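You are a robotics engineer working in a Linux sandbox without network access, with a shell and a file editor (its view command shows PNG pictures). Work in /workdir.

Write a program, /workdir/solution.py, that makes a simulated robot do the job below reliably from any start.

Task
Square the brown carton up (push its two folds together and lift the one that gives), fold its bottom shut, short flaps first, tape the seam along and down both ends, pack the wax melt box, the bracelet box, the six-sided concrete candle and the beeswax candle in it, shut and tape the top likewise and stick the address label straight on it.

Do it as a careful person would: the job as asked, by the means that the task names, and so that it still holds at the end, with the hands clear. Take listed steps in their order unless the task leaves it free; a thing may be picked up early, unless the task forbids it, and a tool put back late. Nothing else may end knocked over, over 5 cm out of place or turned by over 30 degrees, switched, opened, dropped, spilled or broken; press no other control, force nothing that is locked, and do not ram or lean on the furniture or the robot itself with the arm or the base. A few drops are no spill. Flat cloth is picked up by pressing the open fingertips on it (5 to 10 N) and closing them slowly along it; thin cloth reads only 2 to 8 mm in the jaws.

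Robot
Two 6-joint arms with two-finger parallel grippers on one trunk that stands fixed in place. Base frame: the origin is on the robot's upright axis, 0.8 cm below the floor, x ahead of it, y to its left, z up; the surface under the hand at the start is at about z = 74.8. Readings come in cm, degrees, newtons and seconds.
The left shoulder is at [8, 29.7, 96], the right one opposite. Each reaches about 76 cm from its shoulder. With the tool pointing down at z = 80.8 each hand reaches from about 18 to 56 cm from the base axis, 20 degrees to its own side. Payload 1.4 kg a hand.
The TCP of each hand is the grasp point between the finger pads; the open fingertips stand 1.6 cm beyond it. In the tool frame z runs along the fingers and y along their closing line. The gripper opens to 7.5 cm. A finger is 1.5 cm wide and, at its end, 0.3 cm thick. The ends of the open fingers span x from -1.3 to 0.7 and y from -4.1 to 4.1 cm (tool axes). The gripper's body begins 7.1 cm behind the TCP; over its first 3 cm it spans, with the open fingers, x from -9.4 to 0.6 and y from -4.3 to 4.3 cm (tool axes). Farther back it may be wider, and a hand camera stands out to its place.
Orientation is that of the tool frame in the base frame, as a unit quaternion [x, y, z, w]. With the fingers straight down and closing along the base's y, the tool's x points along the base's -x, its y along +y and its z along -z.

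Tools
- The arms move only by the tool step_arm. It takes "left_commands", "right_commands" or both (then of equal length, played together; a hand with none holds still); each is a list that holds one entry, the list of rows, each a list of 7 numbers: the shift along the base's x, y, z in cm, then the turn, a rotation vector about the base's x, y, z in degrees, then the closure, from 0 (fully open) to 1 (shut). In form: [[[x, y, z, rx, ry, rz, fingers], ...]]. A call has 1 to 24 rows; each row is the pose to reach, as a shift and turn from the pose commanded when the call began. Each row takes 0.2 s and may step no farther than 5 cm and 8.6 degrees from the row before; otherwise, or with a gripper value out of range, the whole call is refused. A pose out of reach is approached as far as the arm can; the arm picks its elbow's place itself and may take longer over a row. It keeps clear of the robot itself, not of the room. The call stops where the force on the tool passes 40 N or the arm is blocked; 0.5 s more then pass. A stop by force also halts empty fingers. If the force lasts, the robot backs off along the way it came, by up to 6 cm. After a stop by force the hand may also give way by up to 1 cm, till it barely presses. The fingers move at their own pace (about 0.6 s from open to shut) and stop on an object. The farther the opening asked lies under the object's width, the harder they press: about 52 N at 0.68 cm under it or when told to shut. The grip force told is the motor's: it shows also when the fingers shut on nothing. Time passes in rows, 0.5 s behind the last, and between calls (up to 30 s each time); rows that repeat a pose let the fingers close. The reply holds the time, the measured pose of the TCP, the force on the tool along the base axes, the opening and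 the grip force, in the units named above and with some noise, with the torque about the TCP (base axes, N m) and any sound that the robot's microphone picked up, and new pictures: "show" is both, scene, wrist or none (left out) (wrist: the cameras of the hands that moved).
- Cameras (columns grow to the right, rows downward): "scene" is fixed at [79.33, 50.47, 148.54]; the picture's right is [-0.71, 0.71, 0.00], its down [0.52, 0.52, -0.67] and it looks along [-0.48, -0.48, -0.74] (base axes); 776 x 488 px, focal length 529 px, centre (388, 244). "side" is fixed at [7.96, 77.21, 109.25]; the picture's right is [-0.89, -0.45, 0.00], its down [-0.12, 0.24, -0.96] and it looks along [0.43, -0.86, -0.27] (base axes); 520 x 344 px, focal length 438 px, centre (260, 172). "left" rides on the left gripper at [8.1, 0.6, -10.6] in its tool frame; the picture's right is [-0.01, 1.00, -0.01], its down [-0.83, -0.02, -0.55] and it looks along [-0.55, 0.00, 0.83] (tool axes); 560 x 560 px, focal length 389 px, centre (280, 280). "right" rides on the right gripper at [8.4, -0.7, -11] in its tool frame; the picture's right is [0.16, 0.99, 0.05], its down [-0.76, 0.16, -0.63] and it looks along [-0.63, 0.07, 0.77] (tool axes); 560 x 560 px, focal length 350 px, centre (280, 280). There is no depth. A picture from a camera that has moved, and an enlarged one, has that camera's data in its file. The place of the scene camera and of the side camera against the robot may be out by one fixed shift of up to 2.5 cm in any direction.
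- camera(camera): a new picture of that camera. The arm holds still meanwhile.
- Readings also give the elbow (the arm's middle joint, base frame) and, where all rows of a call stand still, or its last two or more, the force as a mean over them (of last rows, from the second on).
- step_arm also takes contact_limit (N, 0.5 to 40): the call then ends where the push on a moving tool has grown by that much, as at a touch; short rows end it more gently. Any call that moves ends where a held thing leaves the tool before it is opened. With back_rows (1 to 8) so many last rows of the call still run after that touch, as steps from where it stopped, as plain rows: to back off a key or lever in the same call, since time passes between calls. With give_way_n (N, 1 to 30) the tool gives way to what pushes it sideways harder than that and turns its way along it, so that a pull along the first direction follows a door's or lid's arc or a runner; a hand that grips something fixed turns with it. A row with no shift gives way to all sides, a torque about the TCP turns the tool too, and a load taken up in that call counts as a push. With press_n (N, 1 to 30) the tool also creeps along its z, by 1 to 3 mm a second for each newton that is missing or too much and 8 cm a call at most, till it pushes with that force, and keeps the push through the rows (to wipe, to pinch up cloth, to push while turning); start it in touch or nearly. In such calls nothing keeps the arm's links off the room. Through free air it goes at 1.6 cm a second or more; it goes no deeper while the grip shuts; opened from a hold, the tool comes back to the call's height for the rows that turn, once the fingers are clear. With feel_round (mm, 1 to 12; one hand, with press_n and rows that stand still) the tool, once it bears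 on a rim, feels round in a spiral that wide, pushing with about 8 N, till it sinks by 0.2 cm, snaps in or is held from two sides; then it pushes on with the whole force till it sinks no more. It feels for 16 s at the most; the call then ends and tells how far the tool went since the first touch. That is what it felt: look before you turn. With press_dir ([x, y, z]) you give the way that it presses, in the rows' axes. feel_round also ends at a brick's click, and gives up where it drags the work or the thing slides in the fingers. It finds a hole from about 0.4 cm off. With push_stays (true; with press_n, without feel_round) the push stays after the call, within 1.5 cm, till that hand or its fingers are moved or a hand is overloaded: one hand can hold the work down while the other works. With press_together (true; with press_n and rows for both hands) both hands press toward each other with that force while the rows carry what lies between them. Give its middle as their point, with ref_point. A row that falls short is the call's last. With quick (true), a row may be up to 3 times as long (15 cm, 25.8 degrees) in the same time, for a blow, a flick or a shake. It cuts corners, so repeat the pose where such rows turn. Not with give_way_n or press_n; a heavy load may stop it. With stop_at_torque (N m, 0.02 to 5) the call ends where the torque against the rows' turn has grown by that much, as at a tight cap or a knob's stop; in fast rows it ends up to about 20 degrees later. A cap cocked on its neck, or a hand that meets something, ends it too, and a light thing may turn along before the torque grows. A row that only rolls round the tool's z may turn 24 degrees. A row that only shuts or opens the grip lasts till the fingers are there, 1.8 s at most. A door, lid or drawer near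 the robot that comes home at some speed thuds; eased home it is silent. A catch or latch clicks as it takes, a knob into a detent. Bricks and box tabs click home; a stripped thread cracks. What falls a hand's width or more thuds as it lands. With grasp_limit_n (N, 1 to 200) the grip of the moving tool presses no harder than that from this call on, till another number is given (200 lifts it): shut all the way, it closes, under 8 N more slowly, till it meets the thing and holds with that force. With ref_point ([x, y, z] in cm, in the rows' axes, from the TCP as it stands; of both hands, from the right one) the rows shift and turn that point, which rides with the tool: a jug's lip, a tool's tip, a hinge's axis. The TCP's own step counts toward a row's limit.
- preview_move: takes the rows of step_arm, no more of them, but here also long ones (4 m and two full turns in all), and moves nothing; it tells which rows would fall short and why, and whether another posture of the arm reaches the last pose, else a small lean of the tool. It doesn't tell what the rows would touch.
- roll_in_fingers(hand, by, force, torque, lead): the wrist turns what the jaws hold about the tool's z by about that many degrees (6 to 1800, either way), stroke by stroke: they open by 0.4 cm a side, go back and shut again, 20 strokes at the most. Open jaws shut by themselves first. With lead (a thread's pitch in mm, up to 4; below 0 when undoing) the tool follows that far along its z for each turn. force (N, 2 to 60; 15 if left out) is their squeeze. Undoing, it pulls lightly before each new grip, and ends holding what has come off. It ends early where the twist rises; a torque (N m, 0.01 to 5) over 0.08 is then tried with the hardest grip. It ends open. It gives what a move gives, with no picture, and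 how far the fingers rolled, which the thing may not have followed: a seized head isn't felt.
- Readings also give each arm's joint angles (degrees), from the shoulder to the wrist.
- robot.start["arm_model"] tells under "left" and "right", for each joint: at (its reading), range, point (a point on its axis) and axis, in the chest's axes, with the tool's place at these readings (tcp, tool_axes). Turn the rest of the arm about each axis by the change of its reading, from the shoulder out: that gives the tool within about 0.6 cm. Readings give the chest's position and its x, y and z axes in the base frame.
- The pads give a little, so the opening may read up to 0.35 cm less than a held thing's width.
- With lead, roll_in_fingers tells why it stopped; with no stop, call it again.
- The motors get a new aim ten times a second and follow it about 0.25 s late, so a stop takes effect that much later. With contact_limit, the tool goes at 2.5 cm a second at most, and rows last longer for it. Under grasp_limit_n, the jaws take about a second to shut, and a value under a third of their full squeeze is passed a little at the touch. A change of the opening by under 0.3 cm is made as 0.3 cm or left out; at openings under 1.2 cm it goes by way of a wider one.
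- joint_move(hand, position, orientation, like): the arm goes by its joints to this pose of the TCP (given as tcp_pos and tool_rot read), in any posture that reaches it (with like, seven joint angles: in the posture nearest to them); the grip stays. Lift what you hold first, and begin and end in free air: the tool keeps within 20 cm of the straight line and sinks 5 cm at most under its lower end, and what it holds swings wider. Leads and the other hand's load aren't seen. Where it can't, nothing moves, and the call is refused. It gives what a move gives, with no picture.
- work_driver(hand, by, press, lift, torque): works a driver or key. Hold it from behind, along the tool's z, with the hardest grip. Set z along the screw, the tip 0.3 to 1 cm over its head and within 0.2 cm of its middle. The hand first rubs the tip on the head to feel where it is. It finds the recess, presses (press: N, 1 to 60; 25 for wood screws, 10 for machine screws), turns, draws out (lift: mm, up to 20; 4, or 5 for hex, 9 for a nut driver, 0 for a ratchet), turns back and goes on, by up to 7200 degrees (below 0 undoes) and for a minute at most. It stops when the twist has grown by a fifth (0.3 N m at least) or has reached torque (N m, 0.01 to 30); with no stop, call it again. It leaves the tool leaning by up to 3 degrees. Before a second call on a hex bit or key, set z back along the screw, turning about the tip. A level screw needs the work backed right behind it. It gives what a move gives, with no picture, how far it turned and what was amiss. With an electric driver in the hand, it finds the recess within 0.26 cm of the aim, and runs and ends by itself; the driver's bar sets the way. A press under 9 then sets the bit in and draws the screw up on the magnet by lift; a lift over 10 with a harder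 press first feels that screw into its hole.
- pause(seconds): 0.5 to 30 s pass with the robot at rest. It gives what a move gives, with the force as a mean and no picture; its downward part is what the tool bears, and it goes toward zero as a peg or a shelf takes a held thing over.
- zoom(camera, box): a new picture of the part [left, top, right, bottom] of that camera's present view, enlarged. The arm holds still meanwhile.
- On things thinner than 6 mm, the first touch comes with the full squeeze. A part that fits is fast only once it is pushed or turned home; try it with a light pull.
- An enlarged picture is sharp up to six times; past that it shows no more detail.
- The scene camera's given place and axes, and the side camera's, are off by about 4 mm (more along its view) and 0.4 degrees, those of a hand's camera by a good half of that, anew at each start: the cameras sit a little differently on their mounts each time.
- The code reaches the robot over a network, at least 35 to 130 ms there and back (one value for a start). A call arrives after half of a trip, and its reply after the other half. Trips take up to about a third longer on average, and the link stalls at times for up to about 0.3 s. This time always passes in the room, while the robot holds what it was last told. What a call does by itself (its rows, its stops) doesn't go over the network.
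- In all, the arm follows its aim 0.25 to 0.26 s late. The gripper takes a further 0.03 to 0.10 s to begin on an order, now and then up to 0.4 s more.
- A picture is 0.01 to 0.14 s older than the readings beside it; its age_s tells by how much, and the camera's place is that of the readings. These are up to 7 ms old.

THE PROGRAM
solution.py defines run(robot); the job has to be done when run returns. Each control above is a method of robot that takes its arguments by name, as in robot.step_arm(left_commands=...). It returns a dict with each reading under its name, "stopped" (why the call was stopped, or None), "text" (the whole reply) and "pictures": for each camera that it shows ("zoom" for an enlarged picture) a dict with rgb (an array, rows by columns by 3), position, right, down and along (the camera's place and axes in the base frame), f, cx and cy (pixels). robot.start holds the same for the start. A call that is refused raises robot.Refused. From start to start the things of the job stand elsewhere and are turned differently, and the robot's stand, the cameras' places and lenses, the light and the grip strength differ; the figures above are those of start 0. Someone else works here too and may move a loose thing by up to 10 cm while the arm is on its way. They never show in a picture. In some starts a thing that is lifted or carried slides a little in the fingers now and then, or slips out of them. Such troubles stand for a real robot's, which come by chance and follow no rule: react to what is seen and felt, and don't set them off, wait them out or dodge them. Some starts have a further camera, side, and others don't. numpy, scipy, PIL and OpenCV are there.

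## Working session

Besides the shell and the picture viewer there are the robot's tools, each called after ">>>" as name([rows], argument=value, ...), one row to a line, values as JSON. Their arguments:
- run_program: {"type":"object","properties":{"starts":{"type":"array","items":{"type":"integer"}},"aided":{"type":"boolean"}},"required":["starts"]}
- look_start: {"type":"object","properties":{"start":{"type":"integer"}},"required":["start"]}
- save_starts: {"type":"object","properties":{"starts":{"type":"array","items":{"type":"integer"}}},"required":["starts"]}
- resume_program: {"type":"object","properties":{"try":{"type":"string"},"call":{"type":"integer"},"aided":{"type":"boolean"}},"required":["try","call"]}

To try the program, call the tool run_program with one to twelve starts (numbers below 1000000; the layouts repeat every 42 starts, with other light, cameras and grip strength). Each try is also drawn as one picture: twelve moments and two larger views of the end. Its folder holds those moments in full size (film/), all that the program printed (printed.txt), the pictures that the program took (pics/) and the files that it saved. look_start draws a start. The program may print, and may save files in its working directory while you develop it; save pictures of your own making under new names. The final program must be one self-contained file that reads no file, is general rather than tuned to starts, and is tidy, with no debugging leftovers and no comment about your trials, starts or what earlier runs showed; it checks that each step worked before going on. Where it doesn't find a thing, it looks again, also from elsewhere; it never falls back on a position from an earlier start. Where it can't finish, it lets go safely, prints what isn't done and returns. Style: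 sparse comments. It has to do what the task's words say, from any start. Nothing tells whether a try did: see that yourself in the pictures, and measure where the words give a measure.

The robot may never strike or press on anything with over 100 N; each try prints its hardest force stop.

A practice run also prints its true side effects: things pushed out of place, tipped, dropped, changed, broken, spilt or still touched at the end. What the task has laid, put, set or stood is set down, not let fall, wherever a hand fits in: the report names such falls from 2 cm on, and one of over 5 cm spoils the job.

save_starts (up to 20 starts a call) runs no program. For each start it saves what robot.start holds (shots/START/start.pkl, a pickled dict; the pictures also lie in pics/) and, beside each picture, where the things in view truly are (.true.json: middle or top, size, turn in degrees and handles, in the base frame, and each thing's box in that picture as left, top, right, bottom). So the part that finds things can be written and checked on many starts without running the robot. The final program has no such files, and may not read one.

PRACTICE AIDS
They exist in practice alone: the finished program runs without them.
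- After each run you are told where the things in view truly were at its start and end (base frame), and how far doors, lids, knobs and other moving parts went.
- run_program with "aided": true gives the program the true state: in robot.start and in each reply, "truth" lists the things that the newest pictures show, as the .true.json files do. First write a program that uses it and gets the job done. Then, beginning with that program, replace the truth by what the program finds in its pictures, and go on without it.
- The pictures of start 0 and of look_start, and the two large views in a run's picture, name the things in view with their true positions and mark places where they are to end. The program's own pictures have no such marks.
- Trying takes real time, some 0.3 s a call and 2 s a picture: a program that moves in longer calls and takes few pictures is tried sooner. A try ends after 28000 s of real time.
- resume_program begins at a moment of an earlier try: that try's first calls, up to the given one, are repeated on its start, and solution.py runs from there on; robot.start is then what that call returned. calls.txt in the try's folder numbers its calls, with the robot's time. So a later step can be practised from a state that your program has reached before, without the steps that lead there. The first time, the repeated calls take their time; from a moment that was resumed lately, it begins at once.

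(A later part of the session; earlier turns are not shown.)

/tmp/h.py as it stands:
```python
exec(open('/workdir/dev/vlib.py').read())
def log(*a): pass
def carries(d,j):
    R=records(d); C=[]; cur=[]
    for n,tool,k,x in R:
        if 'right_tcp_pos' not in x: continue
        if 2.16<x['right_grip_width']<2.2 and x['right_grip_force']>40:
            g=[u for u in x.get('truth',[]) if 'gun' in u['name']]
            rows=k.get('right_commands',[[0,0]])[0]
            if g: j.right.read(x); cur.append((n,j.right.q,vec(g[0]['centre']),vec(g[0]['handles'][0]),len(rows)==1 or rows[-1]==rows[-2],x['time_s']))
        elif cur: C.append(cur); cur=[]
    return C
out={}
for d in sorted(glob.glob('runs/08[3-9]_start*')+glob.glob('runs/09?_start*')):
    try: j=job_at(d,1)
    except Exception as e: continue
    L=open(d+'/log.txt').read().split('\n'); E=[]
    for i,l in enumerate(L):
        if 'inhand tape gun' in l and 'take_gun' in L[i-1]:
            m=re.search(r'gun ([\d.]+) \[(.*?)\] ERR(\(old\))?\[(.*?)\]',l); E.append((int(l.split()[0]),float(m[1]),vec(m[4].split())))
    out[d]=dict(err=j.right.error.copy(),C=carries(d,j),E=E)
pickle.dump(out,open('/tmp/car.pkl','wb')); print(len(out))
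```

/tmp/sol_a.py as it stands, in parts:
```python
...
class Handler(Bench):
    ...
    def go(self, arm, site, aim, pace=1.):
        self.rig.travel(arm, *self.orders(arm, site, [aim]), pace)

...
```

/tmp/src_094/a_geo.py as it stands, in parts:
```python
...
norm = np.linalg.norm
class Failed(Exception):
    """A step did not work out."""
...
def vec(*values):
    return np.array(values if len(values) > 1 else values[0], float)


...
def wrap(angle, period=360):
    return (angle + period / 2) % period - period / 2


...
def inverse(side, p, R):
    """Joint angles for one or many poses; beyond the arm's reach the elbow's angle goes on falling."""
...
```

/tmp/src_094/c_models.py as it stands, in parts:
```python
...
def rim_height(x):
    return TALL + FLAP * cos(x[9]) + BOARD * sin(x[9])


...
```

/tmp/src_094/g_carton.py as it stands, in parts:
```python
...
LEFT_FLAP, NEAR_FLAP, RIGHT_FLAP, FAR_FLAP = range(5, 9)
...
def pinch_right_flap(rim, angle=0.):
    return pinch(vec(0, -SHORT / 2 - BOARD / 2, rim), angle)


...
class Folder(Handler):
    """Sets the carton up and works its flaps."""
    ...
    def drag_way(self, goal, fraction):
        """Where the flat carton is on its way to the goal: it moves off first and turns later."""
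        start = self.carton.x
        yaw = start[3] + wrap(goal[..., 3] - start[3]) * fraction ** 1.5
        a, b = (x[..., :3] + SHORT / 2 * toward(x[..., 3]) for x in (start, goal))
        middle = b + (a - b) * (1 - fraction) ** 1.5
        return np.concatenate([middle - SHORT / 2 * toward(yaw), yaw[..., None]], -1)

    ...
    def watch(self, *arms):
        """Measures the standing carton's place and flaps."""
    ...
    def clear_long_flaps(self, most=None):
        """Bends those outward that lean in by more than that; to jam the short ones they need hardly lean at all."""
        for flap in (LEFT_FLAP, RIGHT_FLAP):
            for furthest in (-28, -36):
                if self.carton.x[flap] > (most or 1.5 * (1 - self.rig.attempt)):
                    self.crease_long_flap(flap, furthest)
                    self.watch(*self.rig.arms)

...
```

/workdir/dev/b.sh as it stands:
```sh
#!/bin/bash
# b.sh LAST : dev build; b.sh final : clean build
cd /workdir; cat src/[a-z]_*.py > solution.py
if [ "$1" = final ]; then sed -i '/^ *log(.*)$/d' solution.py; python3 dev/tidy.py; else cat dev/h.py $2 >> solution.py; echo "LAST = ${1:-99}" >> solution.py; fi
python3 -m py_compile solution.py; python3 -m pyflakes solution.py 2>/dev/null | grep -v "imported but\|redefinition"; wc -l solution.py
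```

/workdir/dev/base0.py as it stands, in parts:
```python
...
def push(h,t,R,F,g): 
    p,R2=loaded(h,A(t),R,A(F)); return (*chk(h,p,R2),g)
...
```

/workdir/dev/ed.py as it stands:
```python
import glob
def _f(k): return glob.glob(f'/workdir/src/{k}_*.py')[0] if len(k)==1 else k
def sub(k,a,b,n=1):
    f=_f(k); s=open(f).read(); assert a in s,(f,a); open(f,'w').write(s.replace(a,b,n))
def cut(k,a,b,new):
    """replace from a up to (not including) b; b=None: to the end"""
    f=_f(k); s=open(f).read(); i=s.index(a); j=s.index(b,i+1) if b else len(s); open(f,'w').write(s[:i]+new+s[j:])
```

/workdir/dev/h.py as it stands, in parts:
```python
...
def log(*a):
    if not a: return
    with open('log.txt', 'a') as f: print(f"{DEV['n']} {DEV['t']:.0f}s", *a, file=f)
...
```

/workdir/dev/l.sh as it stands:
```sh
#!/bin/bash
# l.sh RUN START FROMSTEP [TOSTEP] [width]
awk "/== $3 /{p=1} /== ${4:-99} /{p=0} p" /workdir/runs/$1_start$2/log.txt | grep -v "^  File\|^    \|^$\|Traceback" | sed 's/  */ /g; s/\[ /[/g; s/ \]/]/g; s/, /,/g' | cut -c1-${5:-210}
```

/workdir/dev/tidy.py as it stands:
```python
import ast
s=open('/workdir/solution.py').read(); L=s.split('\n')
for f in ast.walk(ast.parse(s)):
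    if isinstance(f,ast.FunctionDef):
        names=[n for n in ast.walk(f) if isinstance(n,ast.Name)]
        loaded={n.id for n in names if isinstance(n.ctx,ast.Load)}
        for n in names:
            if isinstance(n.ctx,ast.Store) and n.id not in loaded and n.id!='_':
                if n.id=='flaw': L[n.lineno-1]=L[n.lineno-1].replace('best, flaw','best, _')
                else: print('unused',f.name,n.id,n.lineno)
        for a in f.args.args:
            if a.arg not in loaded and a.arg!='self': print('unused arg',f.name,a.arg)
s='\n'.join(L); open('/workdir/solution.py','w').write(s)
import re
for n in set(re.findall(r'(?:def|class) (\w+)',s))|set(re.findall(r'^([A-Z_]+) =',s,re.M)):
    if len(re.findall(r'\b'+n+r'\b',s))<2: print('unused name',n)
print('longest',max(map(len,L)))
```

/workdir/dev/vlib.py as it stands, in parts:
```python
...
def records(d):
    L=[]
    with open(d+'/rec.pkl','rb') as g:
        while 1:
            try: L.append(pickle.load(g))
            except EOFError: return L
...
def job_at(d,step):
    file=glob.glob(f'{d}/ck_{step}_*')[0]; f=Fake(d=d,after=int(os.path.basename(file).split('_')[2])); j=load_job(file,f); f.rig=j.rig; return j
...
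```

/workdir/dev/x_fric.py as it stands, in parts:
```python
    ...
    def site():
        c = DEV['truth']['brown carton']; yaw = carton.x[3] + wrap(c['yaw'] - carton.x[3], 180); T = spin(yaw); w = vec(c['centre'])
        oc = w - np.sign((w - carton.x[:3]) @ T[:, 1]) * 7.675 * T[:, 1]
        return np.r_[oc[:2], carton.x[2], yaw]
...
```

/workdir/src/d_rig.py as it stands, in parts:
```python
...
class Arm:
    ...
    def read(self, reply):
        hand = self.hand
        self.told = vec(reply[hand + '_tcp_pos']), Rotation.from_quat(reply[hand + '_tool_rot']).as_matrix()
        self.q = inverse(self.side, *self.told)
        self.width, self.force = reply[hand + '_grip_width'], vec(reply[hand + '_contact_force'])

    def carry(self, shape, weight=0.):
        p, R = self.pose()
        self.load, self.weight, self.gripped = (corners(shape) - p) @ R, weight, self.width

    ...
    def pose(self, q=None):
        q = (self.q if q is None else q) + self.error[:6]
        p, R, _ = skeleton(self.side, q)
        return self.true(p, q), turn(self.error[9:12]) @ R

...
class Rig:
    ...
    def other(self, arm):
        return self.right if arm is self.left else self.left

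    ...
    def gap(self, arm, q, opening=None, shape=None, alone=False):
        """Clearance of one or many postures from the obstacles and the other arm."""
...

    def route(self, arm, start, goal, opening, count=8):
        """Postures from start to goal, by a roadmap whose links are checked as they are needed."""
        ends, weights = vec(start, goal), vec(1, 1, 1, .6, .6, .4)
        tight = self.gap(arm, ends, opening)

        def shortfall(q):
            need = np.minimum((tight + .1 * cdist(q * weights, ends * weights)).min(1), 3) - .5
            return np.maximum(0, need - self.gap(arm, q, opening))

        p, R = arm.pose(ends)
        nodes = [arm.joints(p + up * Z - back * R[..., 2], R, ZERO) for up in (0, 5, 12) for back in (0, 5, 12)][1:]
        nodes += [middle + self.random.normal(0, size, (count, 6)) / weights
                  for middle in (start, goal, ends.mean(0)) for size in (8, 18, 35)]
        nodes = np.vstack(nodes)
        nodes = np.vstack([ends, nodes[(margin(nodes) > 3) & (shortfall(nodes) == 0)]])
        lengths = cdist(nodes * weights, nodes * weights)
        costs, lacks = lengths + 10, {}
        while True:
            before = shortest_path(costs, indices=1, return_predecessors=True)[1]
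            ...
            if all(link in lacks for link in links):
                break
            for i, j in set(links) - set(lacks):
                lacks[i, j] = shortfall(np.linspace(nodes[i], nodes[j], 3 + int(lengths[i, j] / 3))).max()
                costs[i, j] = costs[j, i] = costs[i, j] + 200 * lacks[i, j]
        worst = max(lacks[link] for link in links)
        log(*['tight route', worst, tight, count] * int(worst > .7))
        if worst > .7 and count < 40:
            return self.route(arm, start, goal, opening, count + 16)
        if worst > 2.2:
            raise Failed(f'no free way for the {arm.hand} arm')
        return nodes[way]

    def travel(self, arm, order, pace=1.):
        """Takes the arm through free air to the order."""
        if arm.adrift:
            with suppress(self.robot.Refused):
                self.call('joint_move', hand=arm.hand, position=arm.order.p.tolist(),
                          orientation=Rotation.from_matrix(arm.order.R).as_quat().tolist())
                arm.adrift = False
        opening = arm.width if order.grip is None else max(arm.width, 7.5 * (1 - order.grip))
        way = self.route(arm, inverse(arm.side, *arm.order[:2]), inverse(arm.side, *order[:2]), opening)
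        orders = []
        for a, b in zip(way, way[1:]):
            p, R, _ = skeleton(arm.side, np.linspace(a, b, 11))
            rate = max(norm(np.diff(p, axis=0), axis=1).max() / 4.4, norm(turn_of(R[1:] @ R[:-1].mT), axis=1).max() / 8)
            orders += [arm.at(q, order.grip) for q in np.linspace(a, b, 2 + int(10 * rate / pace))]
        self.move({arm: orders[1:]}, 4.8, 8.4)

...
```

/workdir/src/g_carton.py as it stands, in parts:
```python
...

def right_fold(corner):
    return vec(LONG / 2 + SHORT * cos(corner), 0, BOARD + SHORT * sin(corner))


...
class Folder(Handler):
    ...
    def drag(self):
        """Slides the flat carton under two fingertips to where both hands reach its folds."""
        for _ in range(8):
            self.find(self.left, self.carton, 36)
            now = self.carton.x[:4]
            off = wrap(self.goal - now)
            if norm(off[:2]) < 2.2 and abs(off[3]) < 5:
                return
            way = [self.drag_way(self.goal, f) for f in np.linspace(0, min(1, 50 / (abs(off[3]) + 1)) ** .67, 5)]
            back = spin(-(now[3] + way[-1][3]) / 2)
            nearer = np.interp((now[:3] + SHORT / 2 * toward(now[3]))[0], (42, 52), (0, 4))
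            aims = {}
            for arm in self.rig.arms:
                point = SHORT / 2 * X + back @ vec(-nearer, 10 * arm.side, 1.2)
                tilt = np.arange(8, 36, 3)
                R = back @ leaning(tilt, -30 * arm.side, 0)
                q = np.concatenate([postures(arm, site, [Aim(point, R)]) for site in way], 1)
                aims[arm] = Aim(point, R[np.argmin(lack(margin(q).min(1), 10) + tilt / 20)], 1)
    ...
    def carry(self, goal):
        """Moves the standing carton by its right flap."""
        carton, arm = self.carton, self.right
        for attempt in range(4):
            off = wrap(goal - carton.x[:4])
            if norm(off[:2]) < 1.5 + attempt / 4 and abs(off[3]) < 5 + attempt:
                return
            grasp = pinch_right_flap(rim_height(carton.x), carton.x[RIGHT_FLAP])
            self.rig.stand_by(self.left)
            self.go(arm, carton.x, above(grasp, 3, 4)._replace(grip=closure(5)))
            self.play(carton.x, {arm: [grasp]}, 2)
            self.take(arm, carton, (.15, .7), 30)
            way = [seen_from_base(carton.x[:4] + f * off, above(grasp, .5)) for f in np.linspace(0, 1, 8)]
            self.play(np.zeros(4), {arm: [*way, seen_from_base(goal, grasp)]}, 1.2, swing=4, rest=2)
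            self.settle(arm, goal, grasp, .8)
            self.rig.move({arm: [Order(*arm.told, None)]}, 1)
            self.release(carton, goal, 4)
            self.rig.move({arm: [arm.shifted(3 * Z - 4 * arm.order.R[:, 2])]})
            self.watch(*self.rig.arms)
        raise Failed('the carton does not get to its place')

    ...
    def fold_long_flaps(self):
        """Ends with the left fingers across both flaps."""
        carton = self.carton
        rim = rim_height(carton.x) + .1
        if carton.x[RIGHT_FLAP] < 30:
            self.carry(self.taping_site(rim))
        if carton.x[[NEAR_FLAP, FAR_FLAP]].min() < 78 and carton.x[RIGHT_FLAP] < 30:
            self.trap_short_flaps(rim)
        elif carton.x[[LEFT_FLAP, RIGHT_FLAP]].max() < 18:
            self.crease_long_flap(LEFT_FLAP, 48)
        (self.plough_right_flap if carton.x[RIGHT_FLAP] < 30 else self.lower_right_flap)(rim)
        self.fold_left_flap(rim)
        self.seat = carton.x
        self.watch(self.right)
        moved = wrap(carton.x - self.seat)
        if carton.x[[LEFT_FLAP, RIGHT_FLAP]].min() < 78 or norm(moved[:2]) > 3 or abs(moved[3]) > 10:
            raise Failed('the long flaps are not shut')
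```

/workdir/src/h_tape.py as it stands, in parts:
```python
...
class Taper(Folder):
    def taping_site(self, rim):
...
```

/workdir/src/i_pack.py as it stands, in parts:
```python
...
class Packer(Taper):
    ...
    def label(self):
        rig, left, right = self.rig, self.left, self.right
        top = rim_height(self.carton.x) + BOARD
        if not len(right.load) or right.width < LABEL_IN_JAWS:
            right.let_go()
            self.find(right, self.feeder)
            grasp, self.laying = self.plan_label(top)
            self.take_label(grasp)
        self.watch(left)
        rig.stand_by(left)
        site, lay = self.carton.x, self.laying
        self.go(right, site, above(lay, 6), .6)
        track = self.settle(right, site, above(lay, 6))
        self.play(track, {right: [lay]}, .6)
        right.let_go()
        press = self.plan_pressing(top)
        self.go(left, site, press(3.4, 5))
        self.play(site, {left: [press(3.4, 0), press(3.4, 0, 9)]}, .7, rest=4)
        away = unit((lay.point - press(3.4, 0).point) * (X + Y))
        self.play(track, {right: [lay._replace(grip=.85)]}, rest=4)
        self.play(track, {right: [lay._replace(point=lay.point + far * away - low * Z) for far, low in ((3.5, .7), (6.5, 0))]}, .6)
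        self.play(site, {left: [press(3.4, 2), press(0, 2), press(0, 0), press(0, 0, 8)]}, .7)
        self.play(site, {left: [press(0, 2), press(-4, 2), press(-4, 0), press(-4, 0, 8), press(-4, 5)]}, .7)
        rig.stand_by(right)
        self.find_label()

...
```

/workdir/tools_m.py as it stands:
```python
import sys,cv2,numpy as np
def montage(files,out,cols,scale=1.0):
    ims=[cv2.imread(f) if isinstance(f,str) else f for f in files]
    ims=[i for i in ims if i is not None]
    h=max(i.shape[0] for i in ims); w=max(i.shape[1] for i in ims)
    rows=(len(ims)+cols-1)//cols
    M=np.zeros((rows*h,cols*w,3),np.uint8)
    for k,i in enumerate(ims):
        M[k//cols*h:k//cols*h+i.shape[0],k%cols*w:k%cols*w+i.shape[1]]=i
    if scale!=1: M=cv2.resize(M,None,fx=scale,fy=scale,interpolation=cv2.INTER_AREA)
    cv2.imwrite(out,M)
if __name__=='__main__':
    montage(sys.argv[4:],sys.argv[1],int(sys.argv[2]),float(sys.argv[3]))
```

```bash
cd /workdir && cat > dev/mv.py <<'E'
import re,glob,sys,numpy as np
A=[]
for d in sorted(sum((glob.glob(f'/workdir/runs/{r}_start*') for r in sys.argv[1:]),[])):
    w=None;flag=0
    for l in open(d+'/log.txt'):
        if 'plough_right_flap' in l or 'lower_right_flap' in l: flag=1;w0=w
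        if ' watch ' in l and '[' in l: w=np.array([float(a) for a in l.split('[')[1].split(']')[0].split()])
        if 'fold_left_flap' in l and flag:
            flag=0; A.append((np.hypot(*(w-w0)[:2]),abs(w-w0)[3],w[7],int(d.split('start')[1])))
A=np.array(A); np.set_printoptions(suppress=True,precision=1); print(len(A))
for k,s in ((0,-1),(1,-1),(2,1)): print(A[np.argsort(s*A[:,k])][:6])
E
python3 dev/mv.py 090 092 093 099; dev/l.sh 099 175 10 11 200 | tail -42
```

```text
82
[[  5.2   0.3  33.6 179. ]
 [  4.4  33.1 104.3 179. ]
 [  1.8   2.3  95.1 157. ]
 [  1.8   2.3  89.4 176. ]
 [  1.7   1.3  92.2 178. ]
 [  1.6   1.8  94.2 126. ]]
[[  4.4  33.1 104.3 179. ]
 [  1.4   3.3  90.  153. ]
 [  1.2   2.6  90.5 129. ]
 [  1.8   2.3  89.4 176. ]
 [  1.8   2.3  95.1 157. ]
 [  1.4   1.9  92.1 172. ]]
[[  5.2   0.3  33.6 179. ]
 [  0.6   0.3  81.5 180. ]
 [  1.1   1.2  82.2 174. ]
 [  0.2   0.1  83.2 128. ]
 [  0.1   0.7  83.9 153. ]
 [  0.2   0.   85.4 172. ]]
449 861s watch 0.59 [43.7 8. 73.5 63.7 90.6 1.6 -65.5 1.9 -62.9 90.] ERR[-0.1 -0.2 0.1] -0 C[36.9,11.5,79.0] y64 t90 w89/91 B91,-,90,90 T-65,-66,1,3
450 863s pack_one:2220 L[41.4 0.9 88.7] F[-2 0 0] w4.83 m18 C[36.9,11.5,79.0] y64 t90 w89/91 B91,-,90,90 T-65,-,1,3 
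451 863s inhand concrete candle 0.6 [-0.3 -0. -0.7 0. 1.6 0.] ERR[0.3 -0.3 0.1] -3 k0.99
452 863s refine 0.42450409289929564 [0.03 0. 0. -0.08 0.53 5.5 -2.63 1.45 0. 0.] ERR[-0.1 -0.2 0.1] -0
453 865s lower_into_slot:2233 L[41.4 1.3 88.2] F[5 -3 0] w4.83 m18 C[36.9,11.5,79.0] y64 t90 w89/91 B91,-,90,90 T-65,-,1,3 
454 866s settle:1197 L[41.8 1.1 88.5] F[-7 6 -2] w4.83 m18 C[36.9,11.5,79.0] y64 t90 w89/91 B91,-,90,90 T-65,-,1,3 
455 871s lower_into_slot:2235 L[41.7 1.1 78.1] F[-1 1 1] w4.83 m18 C[36.9,11.5,79.0] y64 t90 w89/91 B91,90,90,90 T-65,-,1,3 
455 871s lag [0.01 -0.02 0.26]
456 872s lower_into_slot:2241 L[41.4 0.7 78.] F[-4 1 1] w4.83 m17 C[36.9,11.5,79.0] y64 t90 w89/91 B91,90,90,90 T-65,-,1,3 
457 873s release:1216 L[41.5 0.6 78.1] F[-6 4 2] w5.81 m17 C[36.9,11.5,79.0] y64 t90 w89/91 B90,90,90,90 T-65,-,1,3 
458 875s lower_into_slot:2244 L[42.1 0.8 88.2] F[0 -1 -4] w5.81 m18 C[36.9,11.5,79.0] y64 t90 w89/91 B90,-,90,90 T-65,-,1,3 
460 877s lower_into_slot:2246 L[42.2 0.9 92.9] F[0 0 -3] w5.81 m18 C[36.9,11.5,79.0] y64 t90 w89/91 B90,-,90,90 T-65,-66,1,3 
461 878s look:852 L[39.3 -0.7 93.7] F[-1 2 0] w5.81 m12 C[36.9,11.5,79.0] y64 t90 w89/91 B90,-,90,90 T-65,-66,1,3 
462 878s see concrete candle 0.62 [42.08 0.67 74.2 61.95 0. 0. 0.96] ERR[-0. -0.2 -0.] -0 k0.99
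462 878s packed [-7.31 -1.74 0.7 -1.66] [-7.02 -1.8 0.7 0.]
463 882s look:852 L[25.4 19.1 89.7] F[5 -1 1] w5.81 m3 C[36.9,11.5,79.0] y64 t90 w89/- B90,90,90,- T-65,-66,1,3 
465 882s see beeswax candle 0.64 [27.99 26.23 73.5 29.56 0. 0. 0.94] ERR[-0.2 0. -0.1] -12 k0.96
465 882s pack beeswax candle [-1.95 1.5 0.7 -10.] flaw 0.1 pick 0.0 [33. 31. 23. 15.] [1.13 1.06 1.54 2.58] 0.0 0.0 0.0 0.0 1.8
466 884s pick:1236 L[27.4 26.1 83.4] F[4 -1 -1] w5.81 m19 C[36.9,11.5,79.0] y64 t90 w89/- B90,90,90,90 T-,-66,1,3 
467 884s see beeswax candle 0.61 [28.02 26.1 73.5 30.25 0. 0. 0.94] ERR[-0.2 -0.1 -0.1] -12 k0.96
467 884s see beeswax candle 0.63 [27.93 26.14 73.5 30.09 0. 0. 0.94] ERR[-0.3 -0.1 -0.1] -12 k0.96
468 887s pick:1242 L[27.6 26. 78.] F[-1 -1 3] w5.81 m13 C[36.9,11.5,79.0] y64 t90 w89/91 B90,90,90,90 T-,-66,1,- 
468 887s down 0.07384180679535746
469 887s see beeswax candle 0.59 [27.97 26. 73.5 30.91 0. 0. 0.94] ERR[-0.2 -0.2 -0.1] -11 k0.96
470 890s take:1205 L[27.5 26. 77.9] F[0 -1 0] w3.94 m13 C[36.9,11.5,79.0] y64 t90 w89/91 B90,90,90,90 T-,-66,1,- 
471 892s pick:1248 L[27.8 26. 83.7] F[1 0 -5] w3.94 m20 C[36.9,11.5,79.0] y64 t90 w89/- B90,90,90,90 T-,-66,1,3 
472 896s pack_one:2215 L[41.5 6.4 98.1] F[-4 2 -3] w3.94 m1 C[36.9,11.5,79.0] y64 t90 w89/91 B90,-,90,- T-65,-66,1,3 
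473 896s watch 0.61 [43.8 8. 73.5 63.7 90.5 1.4 -65.4 2.2 -63. 90.] ERR[-0. -0.1 0.1] -0 C[36.9,11.5,79.0] y64 t90 w89/91 B90,-,90,- T-65,-66,1,3
474 899s pack_one:2220 L[41.4 6.9 90.6] F[-1 0 1] w3.94 m15 C[36.9,11.5,79.0] y64 t90 w89/91 B90,-,90,- T-65,-66,1,3 
475 899s inhand beeswax candle 0.52 [0.2 -0. -0. -0.1 0.6 0.] ERR[0. -0. -0.3] -6 k0.96
476 899s refine 0.5313662239089184 [-0.08 0.11 0. -0.13 1.25 1.19 0. 1.03 0. 0.] ERR[-0.2 -0.2 0.1] -0
477 900s lower_into_slot:2233 L[41.1 6.8 89.6] F[1 0 2] w3.94 m17 C[36.9,11.5,79.0] y64 t90 w89/91 B90,-,90,- T-65,-66,1,3 
478 902s settle:1197 L[41.1 6.7 89.5] F[-4 2 -1] w3.94 m18 C[36.9,11.5,79.0] y64 t90 w89/91 B90,-,90,- T-65,-66,1,3 
479 906s lower_into_slot:2235 L[41.2 6.6 79.] F[0 2 2] w3.94 m33 C[36.9,11.5,79.0] y64 t90 w89/91 B90,90,90,90 T-65,-,1,3 
479 906s lag [-0.05 -0.11 0.09]
480 908s lower_into_slot:2241 L[41.2 6.6 79.] F[-1 0 3] w3.94 m33 C[36.9,11.5,79.0] y64 t90 w89/91 B90,90,90,90 T-65,-,1,3 
481 908s release:1216 L[41.2 6.6 79.] F[1 1 2] w4.93 m33 C[36.9,11.5,79.0] y64 t90 w89/91 B90,90,90,90 T-65,-,1,3 
482 911s lower_into_slot:2244 L[41.4 6.5 89.] F[0 0 -4] w4.93 m18 C[36.9,11.5,79.0] y64 t90 w89/91 B90,-,90,- T-65,-66,1,3 
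484 912s lower_into_slot:2246 L[41.3 6.5 92.5] F[0 0 -3] w4.93 m10 C[36.9,11.5,79.0] y64 t90 w89/91 B90,-,90,- T-65,-66,1,3 
485 914s look:852 L[40.1 8.1 95.3] F[6 -2 1] w4.93 m11 C[36.9,11.5,79.0] y64 t90 w89/91 B90,-,90,- T-65,-66,1,3 
486 914s see beeswax candle 0.51 [42.02 7.91 74.2 55.69 0. 0. 0.94] ERR[-0.1 0. 0.1] -10 k0.96
486 914s packed [-0.94 1.39 0.7 -7.83] [-1.95 1.5 0.7 -10.]
```

```bash
cd /workdir && cat > dev/bees.py <<'E'
exec(open('/workdir/dev/vlib.py').read())
for d in sorted(sum((glob.glob(f'/workdir/runs/{r}_start*') for r in sys.argv[1:]),[])):
    ck=glob.glob(d+'/ck_11_*')
    if not ck: continue
    n0=int(ck[0].split('ck_11_')[1].split('_')[0]); last=None; o=[]
    for n,tool,k,x in records(d):
        for t in x.get('truth',[]):
            if t['name']=='beeswax candle' and n>=n0-1:
                s=(round(t['tilt']/3),)
                if s!=last: o.append(f"{n}:t{t['tilt']} z{t['centre'][2]}"); h=t['size'][2]
                last=s
    j=job_at(d,11); print(d[-12:],h,j.goods[3].packed.round(1),*o)
E
python3 dev/bees.py 099 093 092; dev/l.sh 099 175 11 13 200 | grep -v -E " look:| stand_by:" | head -50
```

```text
092_start125 7.7 [ -0.7   1.5   0.7 -13.2] 462:t7 z78.9 473:t8 z79.4 474:t6 z78.8
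092_start140 7.4 [ -1.    1.6   0.7 -10. ] 420:t1 z78.7
092_start147 7.1 [ -2.2   1.5   0.7 165. ] 419:t8 z77.7 429:t7 z77.7
092_start148 7.0 [-1.4  1.5  0.7 -8.2] 464:t7 z77.8
092_start149 7.5 [ -0.6   1.4   0.7 -70.3] 422:t6 z79.3
092_start150 8.1 [-0.7  1.   0.7  1.6] 460:t5 z78.7
092_start152 8.1 [ -0.    1.2   0.7 189.8] 478:t6 z79.4
092_start153 8.2 [-0.7  1.5  0.7 -3.8] 745:t5 z78.6
092_start154 7.2 [ -0.8   1.5   0.7 -12.7] 408:t5 z77.4
092_start155 7.8 [  -0.9    1.7    0.7 -146.1] 455:t1 z77.3
092_start157 8.2 [-0.5  1.6  0.7 -9.1] 429:t5 z79.6
099_start155 7.8 [  -0.7    1.6    0.7 -278.8] 446:t6 z77.5
099_start171 7.8 [ -0.4   1.1   0.7 189.9] 560:t5 z79.4
099_start172 8.1 [-0.9  1.7  0.7 -7. ] 455:t5 z78.0 466:t8 z78.4 467:t5 z77.9
099_start173 8.2 [  -0.9    1.7    0.7 -102.2] 462:t5 z79.3
099_start174 7.1 [-1.4  1.6  0.7 -7. ] 428:t6 z78.8
099_start175 7.4 [-0.9  1.4  0.7 -7.8] 486:t5 z77.7 497:t90 z75.8
099_start176 8.1 [ -0.8   1.3   0.7 -10.7] 422:t6 z79.5
099_start177 7.6 [  -0.8    1.5    0.7 -128.9] 460:t6 z79.1
099_start178 7.9 [-0.8  1.6  0.7 -5.9] 472:t6 z77.8
099_start180 7.5 [  -0.8    1.6    0.7 -132.6] 421:t5 z78.3
487 915s == 11 fold_top_short_flaps
492 922s watch 0.59 [44. 8. 73.5 63.5 90.8 1.3 -65.8 2.9 -64.7 90.] ERR[0.2 -0.2 0.1] -0 C[36.9,11.5,79.0] y64 t90 w89/91 B90,-,-,90 T-65,-66,1,3
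494 931s crease_long_flap:1774 R[49.5 3.3 94.2] F[-8 -6 -2] w4.96 m26 C[36.9,11.5,79.0] y64 t90 w89/91 B90,-,-,90 T-65,-66,1,3 
495 933s crease_long_flap:1775 R[51. 5.5 88.4] F[-2 -2 2] w4.96 m36 C[36.9,11.5,79.0] y64 t90 w89/91 B90,-,-,90 T-65,-66,1,3 
496 935s crease_long_flap:1776 R[51. 5.6 88.3] F[3 2 4] w0.27 m36 C[36.9,11.4,79.0] y64 t90 w89/91 B90,-,-,90 T-65,-66,1,3 
497 940s crease_long_flap:1779 R[51.8 5.9 88.4] F[12 7 0] w0.27 m0 C[36.9,11.9,79.0] y65 t90 w89/91 B90,-,-,90 T-65,-66,1,-7 
498 941s crease_long_flap:1780 R[51.7 5.5 88.1] F[11 7 0] w3.98 m23 C[36.9,11.9,79.0] y65 t90 w89/91 B90,-,-,90 T-65,-66,1,-1 
499 942s crease_long_flap:1781 R[50.9 2.1 93.6] F[0 1 -4] w3.98 m23 C[36.9,11.9,79.0] y65 t90 w89/91 B90,-,-,90 T-65,-66,1,-1 
504 947s watch 0.61 [44. 8.4 73.5 65.2 90.7 1. -64.9 -0.5 -63.9 90.] ERR[0.1 -0.3 0.1] 0 C[36.9,11.9,79.0] y65 t90 w89/91 B90,-,90,- T-65,-66,1,-1
505 952s bend_short_flaps:1730 L[50.5 27.6 83.7] F[2 0 1] w0.00 m4 C[36.9,11.9,79.0] y65 t90 w89/91 B-,90,90,- T-65,-66,1,-1 
506 956s bend_short_flaps:1730 R[33.4 -9. 83.3] F[-4 -3 2] w0.00 m10 C[36.9,11.9,79.0] y65 t90 w89/91 B90,90,-,- T-65,-66,1,-1 
508 965s bend_short_flaps:1733 L[44.1 14.5 83.5] F[-2 -3 5] w0.00 m16 R[39.6 3.9 83.3] F[0 0 4] w0.00 m18 C[36.9,11.9,79.0] y65 t90 w89/- B90,90,90,- T99,96,1,-1 
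510 976s bend_short_flaps:1736 L[45.5 15.8 91.3] F[0 -1 -4] w0.00 m29 R[39.2 2.5 91.2] F[-1 0 -3] w0.00 m39 C[36.9,11.9,79.0] y65 t90 w89/91 B90,90,-,- T55,51,1,-1 
515 979s watch 0.61 [44.1 8.6 73.5 65.2 91.2 1.1 56.1 -1.2 51.7 90.] ERR[0.1 -0.2 0.1] 0 C[36.9,11.9,79.0] y65 t90 w89/91 B-,90,90,- T55,51,1,-1
516 982s == 12 fold_long_flaps
516 982s site [48. -3. 73.5 33.] flaw 0.0 cost 0.3 [22. 13. 54.] [62. 44. 18. 27. 31. 22. 17. 16. 15. 15. 12. 10. 23.]
518 989s carry:1757 R[50.3 3.6 94.3] F[2 0 1] w4.96 m24 C[36.9,11.9,79.0] y65 t90 w89/91 B90,-,-,90 T55,51,1,-1 
519 990s carry:1758 R[51.3 6.2 88.5] F[-1 -1 3] w4.96 m26 C[36.9,11.9,79.0] y65 t90 w89/91 B90,-,-,90 T55,51,1,-1 
520 994s take:1205 R[51.3 6.2 88.4] F[3 2 2] w0.31 m26 C[36.9,11.9,79.0] y65 t90 w89/91 B90,-,-,90 T55,51,1,-0 
521 998s carry:1761 R[52.7 -8.5 88.3] F[3 3 3] w0.31 m25 C[42.9,4.2,79.0] y35 t90 w89/91 B90,-,-,90 T55,51,1,-2 
522 999s carry:1763 R[52.6 -8.3 88.3] F[1 1 0] w0.31 m62 C[42.9,4.2,79.0] y35 t90 w89/91 B90,-,-,90 T55,51,1,-2 
523 1000s release:1216 R[52.6 -8.4 88.3] F[5 2 0] w3.98 m62 C[42.9,4.2,79.0] y35 t90 w89/91 B90,-,-,90 T55,51,1,-2 
524 1001s carry:1765 R[50.7 -9.6 94.3] F[1 1 -4] w3.98 m52 C[42.9,4.2,79.0] y35 t90 w89/91 B90,-,-,90 T55,51,1,-2 
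529 1006s watch 0.58 [47.5 -2.4 73.5 35. 90.6 0.2 54.3 -1.7 51.8 90.] ERR[0.1 -0.3 0.1] 0 C[42.9,4.2,79.0] y35 t90 w89/91 B90,-,90,- T55,51,1,-2
532 1019s trap_short_flaps:1810 L[51.8 2.8 94.4] F[-6 8 -1] w0.00 m15 C[42.9,4.2,79.0] y35 t90 w-/91 B-,90,90,90 T55,51,1,-2 
533 1023s trap_short_flaps:1811 L[50.6 2.4 84.3] F[2 3 7] w0.00 m15 C[43.0,3.9,79.0] y33 t90 w-/91 B-,90,90,90 T95,90,1,-1 
534 1028s trap_short_flaps:1812 R[54.3 -3.2 96.1] F[-12 0 1] w0.00 m20 C[43.0,3.9,79.0] y33 t90 w-/91 B-,90,90,90 T95,90,1,-1 
535 1031s trap_short_flaps:1813 R[51.8 -0.1 93.] F[9 1 8] w0.00 m18 C[43.0,3.9,79.0] y33 t90 w-/91 B-,90,90,90 T95,90,1,27 
536 1035s trap_short_flaps:1814 L[42.6 6.6 96.2] F[3 -8 1] w0.00 m18 C[43.0,3.9,79.0] y33 t90 w89/91 B-,90,-,90 T82,86,1,27 
537 1039s trap_short_flaps:1815 R[49. 4.4 85.3] F[-9 1 5] w0.00 m16 gap3.0 C[42.1,5.0,79.0] y33 t90 w-/91 B-,90,90,90 T89,89,1,80 
539 1048s trap_short_flaps:1817 R[50.8 1.8 94.6] F[0 0 -4] w0.00 m17 C[42.2,4.7,79.0] y33 t90 w89/91 B-,90,-,90 T85,88,1,44 
544 1052s watch 0.55 [46.6 -2. 73.5 32.6 91. 0.1 85.8 44. 86.7 90.] ERR[0.1 -0.3 0.1] -0 C[42.2,4.7,79.0] y33 t90 w89/91 B90,-,-,90 T85,88,1,44
547 1065s lower_right_flap:1827 R[46.9 -10. 90.8] F[-1 -1 -4] w0.00 m7 C[42.2,4.7,79.0] y33 t90 w89/91 B90,-,-,90 T85,88,1,44 
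548 1069s lower_right_flap:1828 R[45.2 -7.4 84.2] F[-1 -4 24] w0.00 m16 C[42.2,4.7,79.0] y33 t90 w89/91 B90,-,90,90 T90,90,1,90 
551 1072s watch 0.52 [46.6 -2.2 73.5 33. 90.1 0.6 90. 87.3 88.9 90.] ERR[0.2 -0.4 0.1] 0 C[42.2,4.7,79.0] y33 t90 w89/91 B90,-,90,90 T90,90,1,90
552 1076s fold_left_flap:1836 L[39.2 6.3 90.6] F[5 -2 -2] w0.00 m9 C[42.2,4.7,79.0] y33 t90 w89/91 B90,-,90,90 T90,90,1,90 
553 1081s fold_left_flap:1838 L[46.4 -4.6 89.] F[-4 3 5] w0.00 m15 gap-0.1 C[42.2,4.7,79.0] y33 t90 w89/91 B90,-,90,90 T90,90,52,90 
554 1085s fold_left_flap:1841 L[46.3 -5. 84.1] F[-2 1 17] w0.00 m22 gap1.0 C[42.2,4.7,79.0] y33 t90 w89/91 B90,-,90,90 T90,90,86,90 
555 1089s fold_left_flap:1842 R[46.7 -11. 94.1] F[8 0 1] w0.00 m17 C[42.2,4.7,79.0] y33 t90 w89/91 B90,-,90,90 T90,90,86,90 
556 1091s fold_left_flap:1843 L[46.1 -5.2 84.] F[-2 2 20] w0.00 m20 C[42.2,4.7,79.0] y33 t90 w89/91 B90,-,90,90 T90,90,90,90 
559 1092s watch 0.5 [46.5 -2.2 73.5 32.8 90.4 92.7 104.1 89.3 97.1 90.] ERR[0.1 -0.5 0.1] -0 C[42.2,4.7,79.0] y33 t90 w89/91 B90,-,90,90 T90,90,90,90
```

```bash
cd /workdir && python3 - <<'E'
exec(open('/workdir/dev/ed.py').read())
sub('g','''def right_fold(corner):''','''def strayed(site, other, distance, angle):
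    return norm(site[:2] - other[:2]) > distance or abs(wrap(site[3] - other[3])) > angle


def right_fold(corner):''')
sub('g','''            off = wrap(self.goal - now)
            if norm(off[:2]) < 2.2 and abs(off[3]) < 5:
                return
            way = [self.drag_way(self.goal, f) for f in np.linspace(0, min(1, 50 / (abs(off[3]) + 1)) ** .67, 5)]
''','''            if not strayed(now, self.goal, 2.2, 5):
                return
            share = min(1, 50 / (abs(wrap(self.goal[3] - now[3])) + 1)) ** .67
            way = [self.drag_way(self.goal, f) for f in np.linspace(0, share, 5)]
''')
sub('g','''            off = wrap(goal - carton.x[:4])
            if norm(off[:2]) < 1.5 + attempt / 4 and abs(off[3]) < 5 + attempt:
                return
            grasp = pinch_right_flap(rim_height(carton.x), carton.x[RIGHT_FLAP])
''','''            if not strayed(carton.x, goal, 1.5 + attempt / 4, 5 + attempt):
                return
            off, grasp = wrap(goal - carton.x[:4]), pinch_right_flap(rim_height(carton.x), carton.x[RIGHT_FLAP])
''')
sub('g','''        self.watch(left)
        self.go(left, carton.x, push(11, 6.4, 0, 62))
''','''        self.watch(left)
        if strayed(carton.x, site, 3, 10) or carton.x[RIGHT_FLAP] < 65:
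            raise Failed('the long flap is not held down')
        self.go(left, carton.x, push(11, 6.4, 0, 62))
''')
sub('g','''        rim = rim_height(carton.x) + .1
        if carton.x[RIGHT_FLAP] < 30:
            self.carry(self.taping_site(rim))
''','''        rim = rim_height(carton.x) + .1
        goal = self.taping_site(rim)
        if strayed(carton.x, goal, 6, 16):
            self.clear_long_flaps(30)
        if carton.x[RIGHT_FLAP] < 30:
            self.carry(goal)
''')
sub('g','''        moved = wrap(carton.x - self.seat)
        if carton.x[[LEFT_FLAP, RIGHT_FLAP]].min() < 78 or norm(moved[:2]) > 3 or abs(moved[3]) > 10:
''','''        if carton.x[[LEFT_FLAP, RIGHT_FLAP]].min() < 78 or strayed(carton.x, self.seat, 3, 10):
''')
E
dev/b.sh 7
```

```text
2557 solution.py
```

>>> resume_program(try="099_start179", call=178, aided=true)

```text
start 179: the program ran to its end; ended at 568 s after 115 calls; force stops 0; side effects: none; picture: runs/100_start179/film.png
truly, at the start (base frame, cm): brown carton middle [43.7, 5.2, 75.1], turned -80.0 degrees; wax melt box middle [50.9, 42.6, 76.2], turned 25.0 degrees; brown carton inside top [39.1, 4.3, 82.8], turned -80.0 degrees; bracelet box middle [40.1, 33.8, 76.4], turned -14.0 degrees; six-sided concrete candle middle [49.1, 29.4, 76.9], turned 143.0 degrees; beeswax candle middle [64.2, 22.1, 78.5], turned 83.0 degrees; address label middle [34.9, -45.6, 82.4], turned -101.0 degrees; brown carton front bottom flap middle [34.8, 3.5, 75.1], turned to 0.0 degrees (shut 90.0, open 0.0); brown carton back bottom flap middle [37.5, -11.2, 76.0], turned to 0.0 degrees (shut 90.0, open 0.0); brown carton left bottom flap middle [34.6, 6.6, 75.7], turned to 0.0 degrees (shut 90.0, open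 0.0); brown carton back wall middle [46.4, -9.6, 76.0], turned to 178.0 degrees (shut 90.0, open 0.0); brown carton left wall middle [43.2, 8.1, 75.7], turned to 2.0 degrees (shut 90.0, open 0.0); red tape gun middle [43.1, -25.4, 77.8], turned -23.0 degrees; brown carton left top flap middle [51.8, 9.7, 75.7], turned to 0.0 degrees (shut 90.0, open 0.0); brown carton front top flap middle [52.7, 6.8, 75.1], turned to 0.0 degrees (shut 90.0, open 0.0); brown carton back top flap middle [55.4, -7.9, 76.0], turned to 0.0 degrees (shut 90.0, open 0.0)
truly, at the end (base frame, cm): brown carton middle [45.5, 4.5, 87.8], turned -148.0 degrees; wax melt box middle [50.9, 42.6, 76.2], turned 25.0 degrees; brown carton inside top [49.6, -2.0, 92.5], turned -148.0 degrees; bracelet box middle [35.8, 41.6, 76.4], turned -44.0 degrees; six-sided concrete candle middle [44.1, 51.7, 76.9], turned 167.0 degrees; beeswax candle middle [58.2, 31.0, 78.5], turned 91.0 degrees; address label middle [34.9, -45.6, 82.4], turned -101.0 degrees; brown carton front bottom flap middle [47.5, 1.3, 93.1], turned to 90.8 degrees (shut 90.0, open 0.0); brown carton right bottom flap middle [43.8, -5.7, 92.2], turned to 98.5 degrees (shut 90.0, open 0.0); brown carton back bottom flap middle [51.7, -5.3, 93.1], turned to 90.8 degrees (shut 90.0, open 0.0); brown carton left bottom flap middle [55.5, 1.7, 92.2], turned to 97.9 degrees (shut 90.0, open 0.0); brown carton right wall middle [40.6, -7.7, 87.8], turned to 90.0 degrees (shut 90.0, open 0.0); brown carton left wall middle [58.7, 3.7, 87.8], turned to 90.0 degrees (shut 90.0, open 0.0); brown carton back wall middle [53.7, -8.5, 87.8], turned to 90.0 degrees (shut 90.0, open 0.0); brown carton front top flap middle [45.5, 4.5, 78.7],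 turned to 0.7 degrees (shut 90.0, open 0.0); brown carton right top flap middle [40.6, -7.7, 79.1], turned to -0.0 degrees (shut 90.0, open 0.0)
truly, parts that move: brown carton front bottom flap turns from 90 (shut) to 0 (open) degrees: 0 at the start, -1.7 to 90.9 on the way, 90.8 at the end; brown carton back bottom flap turns from 90 (shut) to 0 (open) degrees: 0 at the start, -13.4 to 91 on the way, 90.8 at the end; brown carton left bottom flap turns from 90 (shut) to 0 (open) degrees: 0 at the start, 0 to 151.5 on the way, 97.9 at the end; brown carton back wall turns from 90 (shut) to 0 (open) degrees: 178 at the start, 47.9 to 178 on the way, 90 at the end; brown carton left wall turns from 90 (shut) to 0 (open) degrees: 2 at the start, 2 to 132.1 on the way, 90 at the end; brown carton left top flap turns from 90 (shut) to 0 (open) degrees: 0 at the start, 0 to 1.6 on the way, 1.3 at the end; brown carton front top flap turns from 90 (shut) to 0 (open) degrees: 0 at the start, -1.5 to 5.3 on the way, 0.7 at the end; brown carton back top flap turns from 90 (shut) to 0 (open) degrees: 0 at the start, -1.6 to 5.5 on the way, 0 at the end
cpu 18 s, 243 MB
```

```bash
cd /workdir && dev/l.sh 100 179 5 6 200 | grep -v -E " look:| stand_by:" | tail -n +14 | head -50
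```

```text
198 389s crease_long_flap:1793 R[46.4 3.9 96.5] F[0 0 0] w0.28 m45 C[45.1,5.1,87.8] y-149 t90 w87/93 B91,94,28,-1 T-,-0,2,- 
199 390s crease_long_flap:1794 R[46.4 3.7 96.3] F[0 0 -2] w3.98 m61 C[45.1,5.0,87.8] y-149 t90 w87/93 B91,94,20,-1 T-,-0,2,- 
200 392s crease_long_flap:1795 R[44.7 0.4 101.6] F[0 2 -2] w3.98 m55 C[45.1,5.0,87.8] y-149 t90 w87/93 B91,94,20,-1 T-,-0,2,- 
201 395s plough_right_flap:1809 L[39.9 5.2 91.2] F[-1 0 3] w6.78 m11 C[45.1,5.0,87.8] y-149 t90 w87/93 B91,94,20,-1 T-,-0,2,- 
202 397s plough_right_flap:1810 L[41.2 2.7 91.3] F[-5 4 1] w6.78 m16 C[45.2,4.6,87.8] y-149 t90 w87/93 B91,94,20,-1 T-,-0,1,- 
203 400s plough_right_flap:1811 R[49.8 -13.5 99.] F[-9 0 -2] w0.00 m5 C[45.2,4.6,87.8] y-149 t90 w87/93 B91,94,20,-1 T-,-0,1,- 
204 403s plough_right_flap:1812 R[48.4 -9.1 98.] F[10 -6 4] w0.00 m29 C[45.0,5.0,87.8] y-149 t90 w90/90 B91,94,20,18 T-,-0,4,- 
205 408s plough_right_flap:1813 R[45.9 -7. 93.3] F[-6 1 11] w0.00 m41 C[45.4,4.4,87.8] y-148 t90 w-/92 B92,94,20,90 T-,-0,-2,5 
206 409s plough_right_flap:1814 L[39.9 5.9 92.5] F[5 -2 -1] w6.78 m10 C[45.4,4.4,87.8] y-148 t90 w-/92 B92,94,20,90 T-,-0,-2,5 
207 413s plough_right_flap:1815 R[46.9 -6.9 92.8] F[-4 -4 24] w0.00 m13 C[45.0,5.1,87.8] y-148 t90 w-/90 B94,94,20,91 T-,-0,4,-2 
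210 417s watch 0.59 [49.3 -1.5 74.9 31.8 89.6 19.9 89.4 87.2 84.4 0.] ERR[0.3 -0.1 -0.1] -0 C[45.0,5.1,87.8] y-148 t90 w90/90 B94,94,20,91 T-,-0,-,-2
211 421s fold_left_flap:1852 L[42.1 7.2 99.4] F[2 -1 3] w0.00 m29 C[45.0,5.1,87.8] y-148 t90 w90/90 B94,94,20,91 T-,-0,-,-2 
212 426s fold_left_flap:1854 L[48.8 -3.7 97.3] F[-6 6 4] w0.00 m28 gap0.9 C[45.5,4.3,87.8] y-148 t90 w90/90 B94,94,59,91 T-,-0,-,6 
213 431s fold_left_flap:1857 L[49.8 -5.3 92.8] F[-3 1 18] w0.00 m32 gap0.8 C[45.2,4.9,87.8] y-148 t90 w90/90 B101,100,86,91 T-,-0,-,1 
214 435s fold_left_flap:1858 R[49.1 -12.1 102.6] F[10 0 4] w0.00 m6 C[45.2,4.8,87.8] y-148 t90 w90/90 B101,100,86,91 T-,-0,-,1 
215 436s fold_left_flap:1859 L[49.6 -5.5 92.7] F[0 -1 22] w0.00 m29 C[45.2,4.8,87.8] y-148 t90 w90/90 B99,100,91,90 T-,-0,-,2 
218 439s watch 0.56 [49.8 -1.8 74.9 32.2 89.3 93.3 97.4 89.8 88.5 0.] ERR[0.5 -0.1 -0.1] 0 C[45.2,4.8,87.8] y-148 t90 w90/90 B99,100,91,90 T-,-0,-,2
```

```bash
cd /workdir && python3 - <<'E'
exec(open('/workdir/dev/ed.py').read())
sub('d','''    def route(self, arm, start, goal, opening, count=8):''','''    def route(self, arm, start, goal, openings, count=8):''')
sub('d','''        tight = self.gap(arm, ends, opening)

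        def shortfall(q):
            need = np.minimum((tight + .1 * cdist(q * weights, ends * weights)).min(1), 3) - .5
            return np.maximum(0, need - self.gap(arm, q, opening))
''','''
        def gaps(q):
            return vec([self.gap(arm, q, opening) for opening in openings])

        def shortfall(q):
            need = np.minimum((tight[:, None] + .1 * cdist(q * weights, ends * weights)).min(-1), 3) - .5
            return (need - gaps(q)).max(0, initial=0)
''')
sub('d','''        p, R = arm.pose(ends)
        nodes''','''        tight, (p, R) = gaps(ends), arm.pose(ends)
        nodes''')
sub('d','return self.route(arm, start, goal, opening, count + 16)','return self.route(arm, start, goal, openings, count + 16)')
sub('d','''        opening = arm.width if order.grip is None else max(arm.width, 7.5 * (1 - order.grip))
        way = self.route(arm, inverse(arm.side, *arm.order[:2]), inverse(arm.side, *order[:2]), opening)
''','''        openings = [arm.width] if order.grip in (None, arm.order.grip) else [arm.width, 7.5 * (1 - order.grip)]
        way = self.route(arm, inverse(arm.side, *arm.order[:2]), inverse(arm.side, *order[:2]), openings)
''')
E
grep -n "def vec" -A3 src/a_geo.py
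cat > dev/x_stray.py <<'E'

_ts, _flf = Taper.taping_site, Folder.fold_left_flap
Taper.taping_site = lambda s, rim: _ts(s, rim) + vec(-1, -3, 0, 22) * (s.rig.attempt < 2) - vec(0, 0, 0, 42) * (s.rig.attempt == 1)
def flf(s, rim):
    if s.rig.attempt == 0: raise Failed('injected 0')
    _flf(s, rim)
    if s.rig.attempt == 1: raise Failed('injected 1')
Folder.fold_left_flap = flf
E
dev/b.sh 7 dev/x_stray.py
```

```text
26:def vec(*values):
27-    return np.array(values if len(values) > 1 else values[0], float)
28-
29-
2567 solution.py
```

>>> resume_program(try="099_start179", call=178, aided=true)

```text
start 179: the program ran to its end; ended at 570 s after 90 calls; force stops 2, the hardest at 48 N; side effects: parcel carton back bottom is still touched; picture: runs/101_start179/film.png
truly, at the start (base frame, cm): brown carton middle [43.7, 5.2, 75.1], turned -80.0 degrees; wax melt box middle [50.9, 42.6, 76.2], turned 25.0 degrees; brown carton inside top [39.1, 4.3, 82.8], turned -80.0 degrees; bracelet box middle [40.1, 33.8, 76.4], turned -14.0 degrees; six-sided concrete candle middle [49.1, 29.4, 76.9], turned 143.0 degrees; beeswax candle middle [64.2, 22.1, 78.5], turned 83.0 degrees; address label middle [34.9, -45.6, 82.4], turned -101.0 degrees; brown carton front bottom flap middle [34.8, 3.5, 75.1], turned to 0.0 degrees (shut 90.0, open 0.0); brown carton back bottom flap middle [37.5, -11.2, 76.0], turned to 0.0 degrees (shut 90.0, open 0.0); brown carton left bottom flap middle [34.6, 6.6, 75.7], turned to 0.0 degrees (shut 90.0, open 0.0); brown carton back wall middle [46.4, -9.6, 76.0], turned to 178.0 degrees (shut 90.0, open 0.0); brown carton left wall middle [43.2, 8.1, 75.7], turned to 2.0 degrees (shut 90.0, open 0.0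); red tape gun middle [43.1, -25.4, 77.8], turned -23.0 degrees; brown carton left top flap middle [51.8, 9.7, 75.7], turned to 0.0 degrees (shut 90.0, open 0.0); brown carton front top flap middle [52.7, 6.8, 75.1], turned to 0.0 degrees (shut 90.0, open 0.0); brown carton back top flap middle [55.4, -7.9, 76.0], turned to 0.0 degrees (shut 90.0, open 0.0)
truly, at the end (base frame, cm): brown carton middle [36.4, -29.8, 99.4], turned 150.0 degrees; wax melt box middle [50.9, 42.6, 76.2], turned 25.0 degrees; brown carton inside top [31.9, -37.6, 99.1], turned 150.0 degrees; bracelet box middle [35.8, 41.6, 76.4], turned -44.0 degrees; six-sided concrete candle middle [44.1, 51.7, 76.9], turned 167.0 degrees; beeswax candle middle [58.2, 31.0, 78.5], turned 91.0 degrees; address label middle [34.9, -45.6, 82.4], turned -101.0 degrees; brown carton back bottom flap middle [28.0, -43.1, 99.3], turned to 34.4 degrees (shut 90.0, open 0.0); brown carton right bottom flap middle [25.6, -34.2, 100.3], turned to 93.0 degrees (shut 90.0, open 0.0); brown carton front bottom flap middle [34.2, -35.9, 105.4], turned to 29.9 degrees (shut 90.0, open 0.0); brown carton back wall middle [28.1, -39.8, 91.2], turned to 92.6 degrees (shut 90.0, open 0.0); brown carton left bottom flap middle [37.5, -40.8, 98.1], turned to 90.3 degrees (shut 90.0, open 0.0); brown carton right wall middle [23.1, -29.6, 97.3], turned to 87.4 degrees (shut 90.0, open 0.0); brown carton left wall middle [41.3, -40.0, 93.3], turned to 87.4 degrees (shut 90.0, open 0.0); brown carton back top flap middle [29.4, -34.6, 83.8], turned to 2.3 degrees (shut 90.0, open 0.0); brown carton right top flap middle [24.3, -24.7, 90.1], turned to 0.3 degrees (shut 90.0, open 0.0)
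truly, parts that move: brown carton front bottom flap turns from 90 (shut) to 0 (open) degrees: 0 at the start, -1.7 to 63.4 on the way, 29.9 at the end; brown carton back bottom flap turns from 90 (shut) to 0 (open) degrees: 0 at the start, -1.7 to 90.4 on the way, 34.4 at the end; brown carton left bottom flap turns from 90 (shut) to 0 (open) degrees: 0 at the start, 0 to 101.1 on the way, 90.3 at the end; brown carton back wall turns from 90 (shut) to 0 (open) degrees: 178 at the start, 90.4 to 178 on the way, 92.6 at the end; brown carton left wall turns from 90 (shut) to 0 (open) degrees: 2 at the start, 2 to 89.6 on the way, 87.4 at the end; brown carton left top flap turns from 90 (shut) to 0 (open) degrees: 0 at the start, 0 to 2.6 on the way, 1.4 at the end; brown carton front top flap turns from 90 (shut) to 0 (open) degrees: 0 at the start, -1.1 to 5.4 on the way, -0 at the end; brown carton back top flap turns from 90 (shut) to 0 (open) degrees: 0 at the start, -1.5 to 12.6 on the way, 2.3 at the end
FAILED 5 fold_long_flaps Failed('the carton is not standing as it should')
cpu 46 s, 242 MB
```

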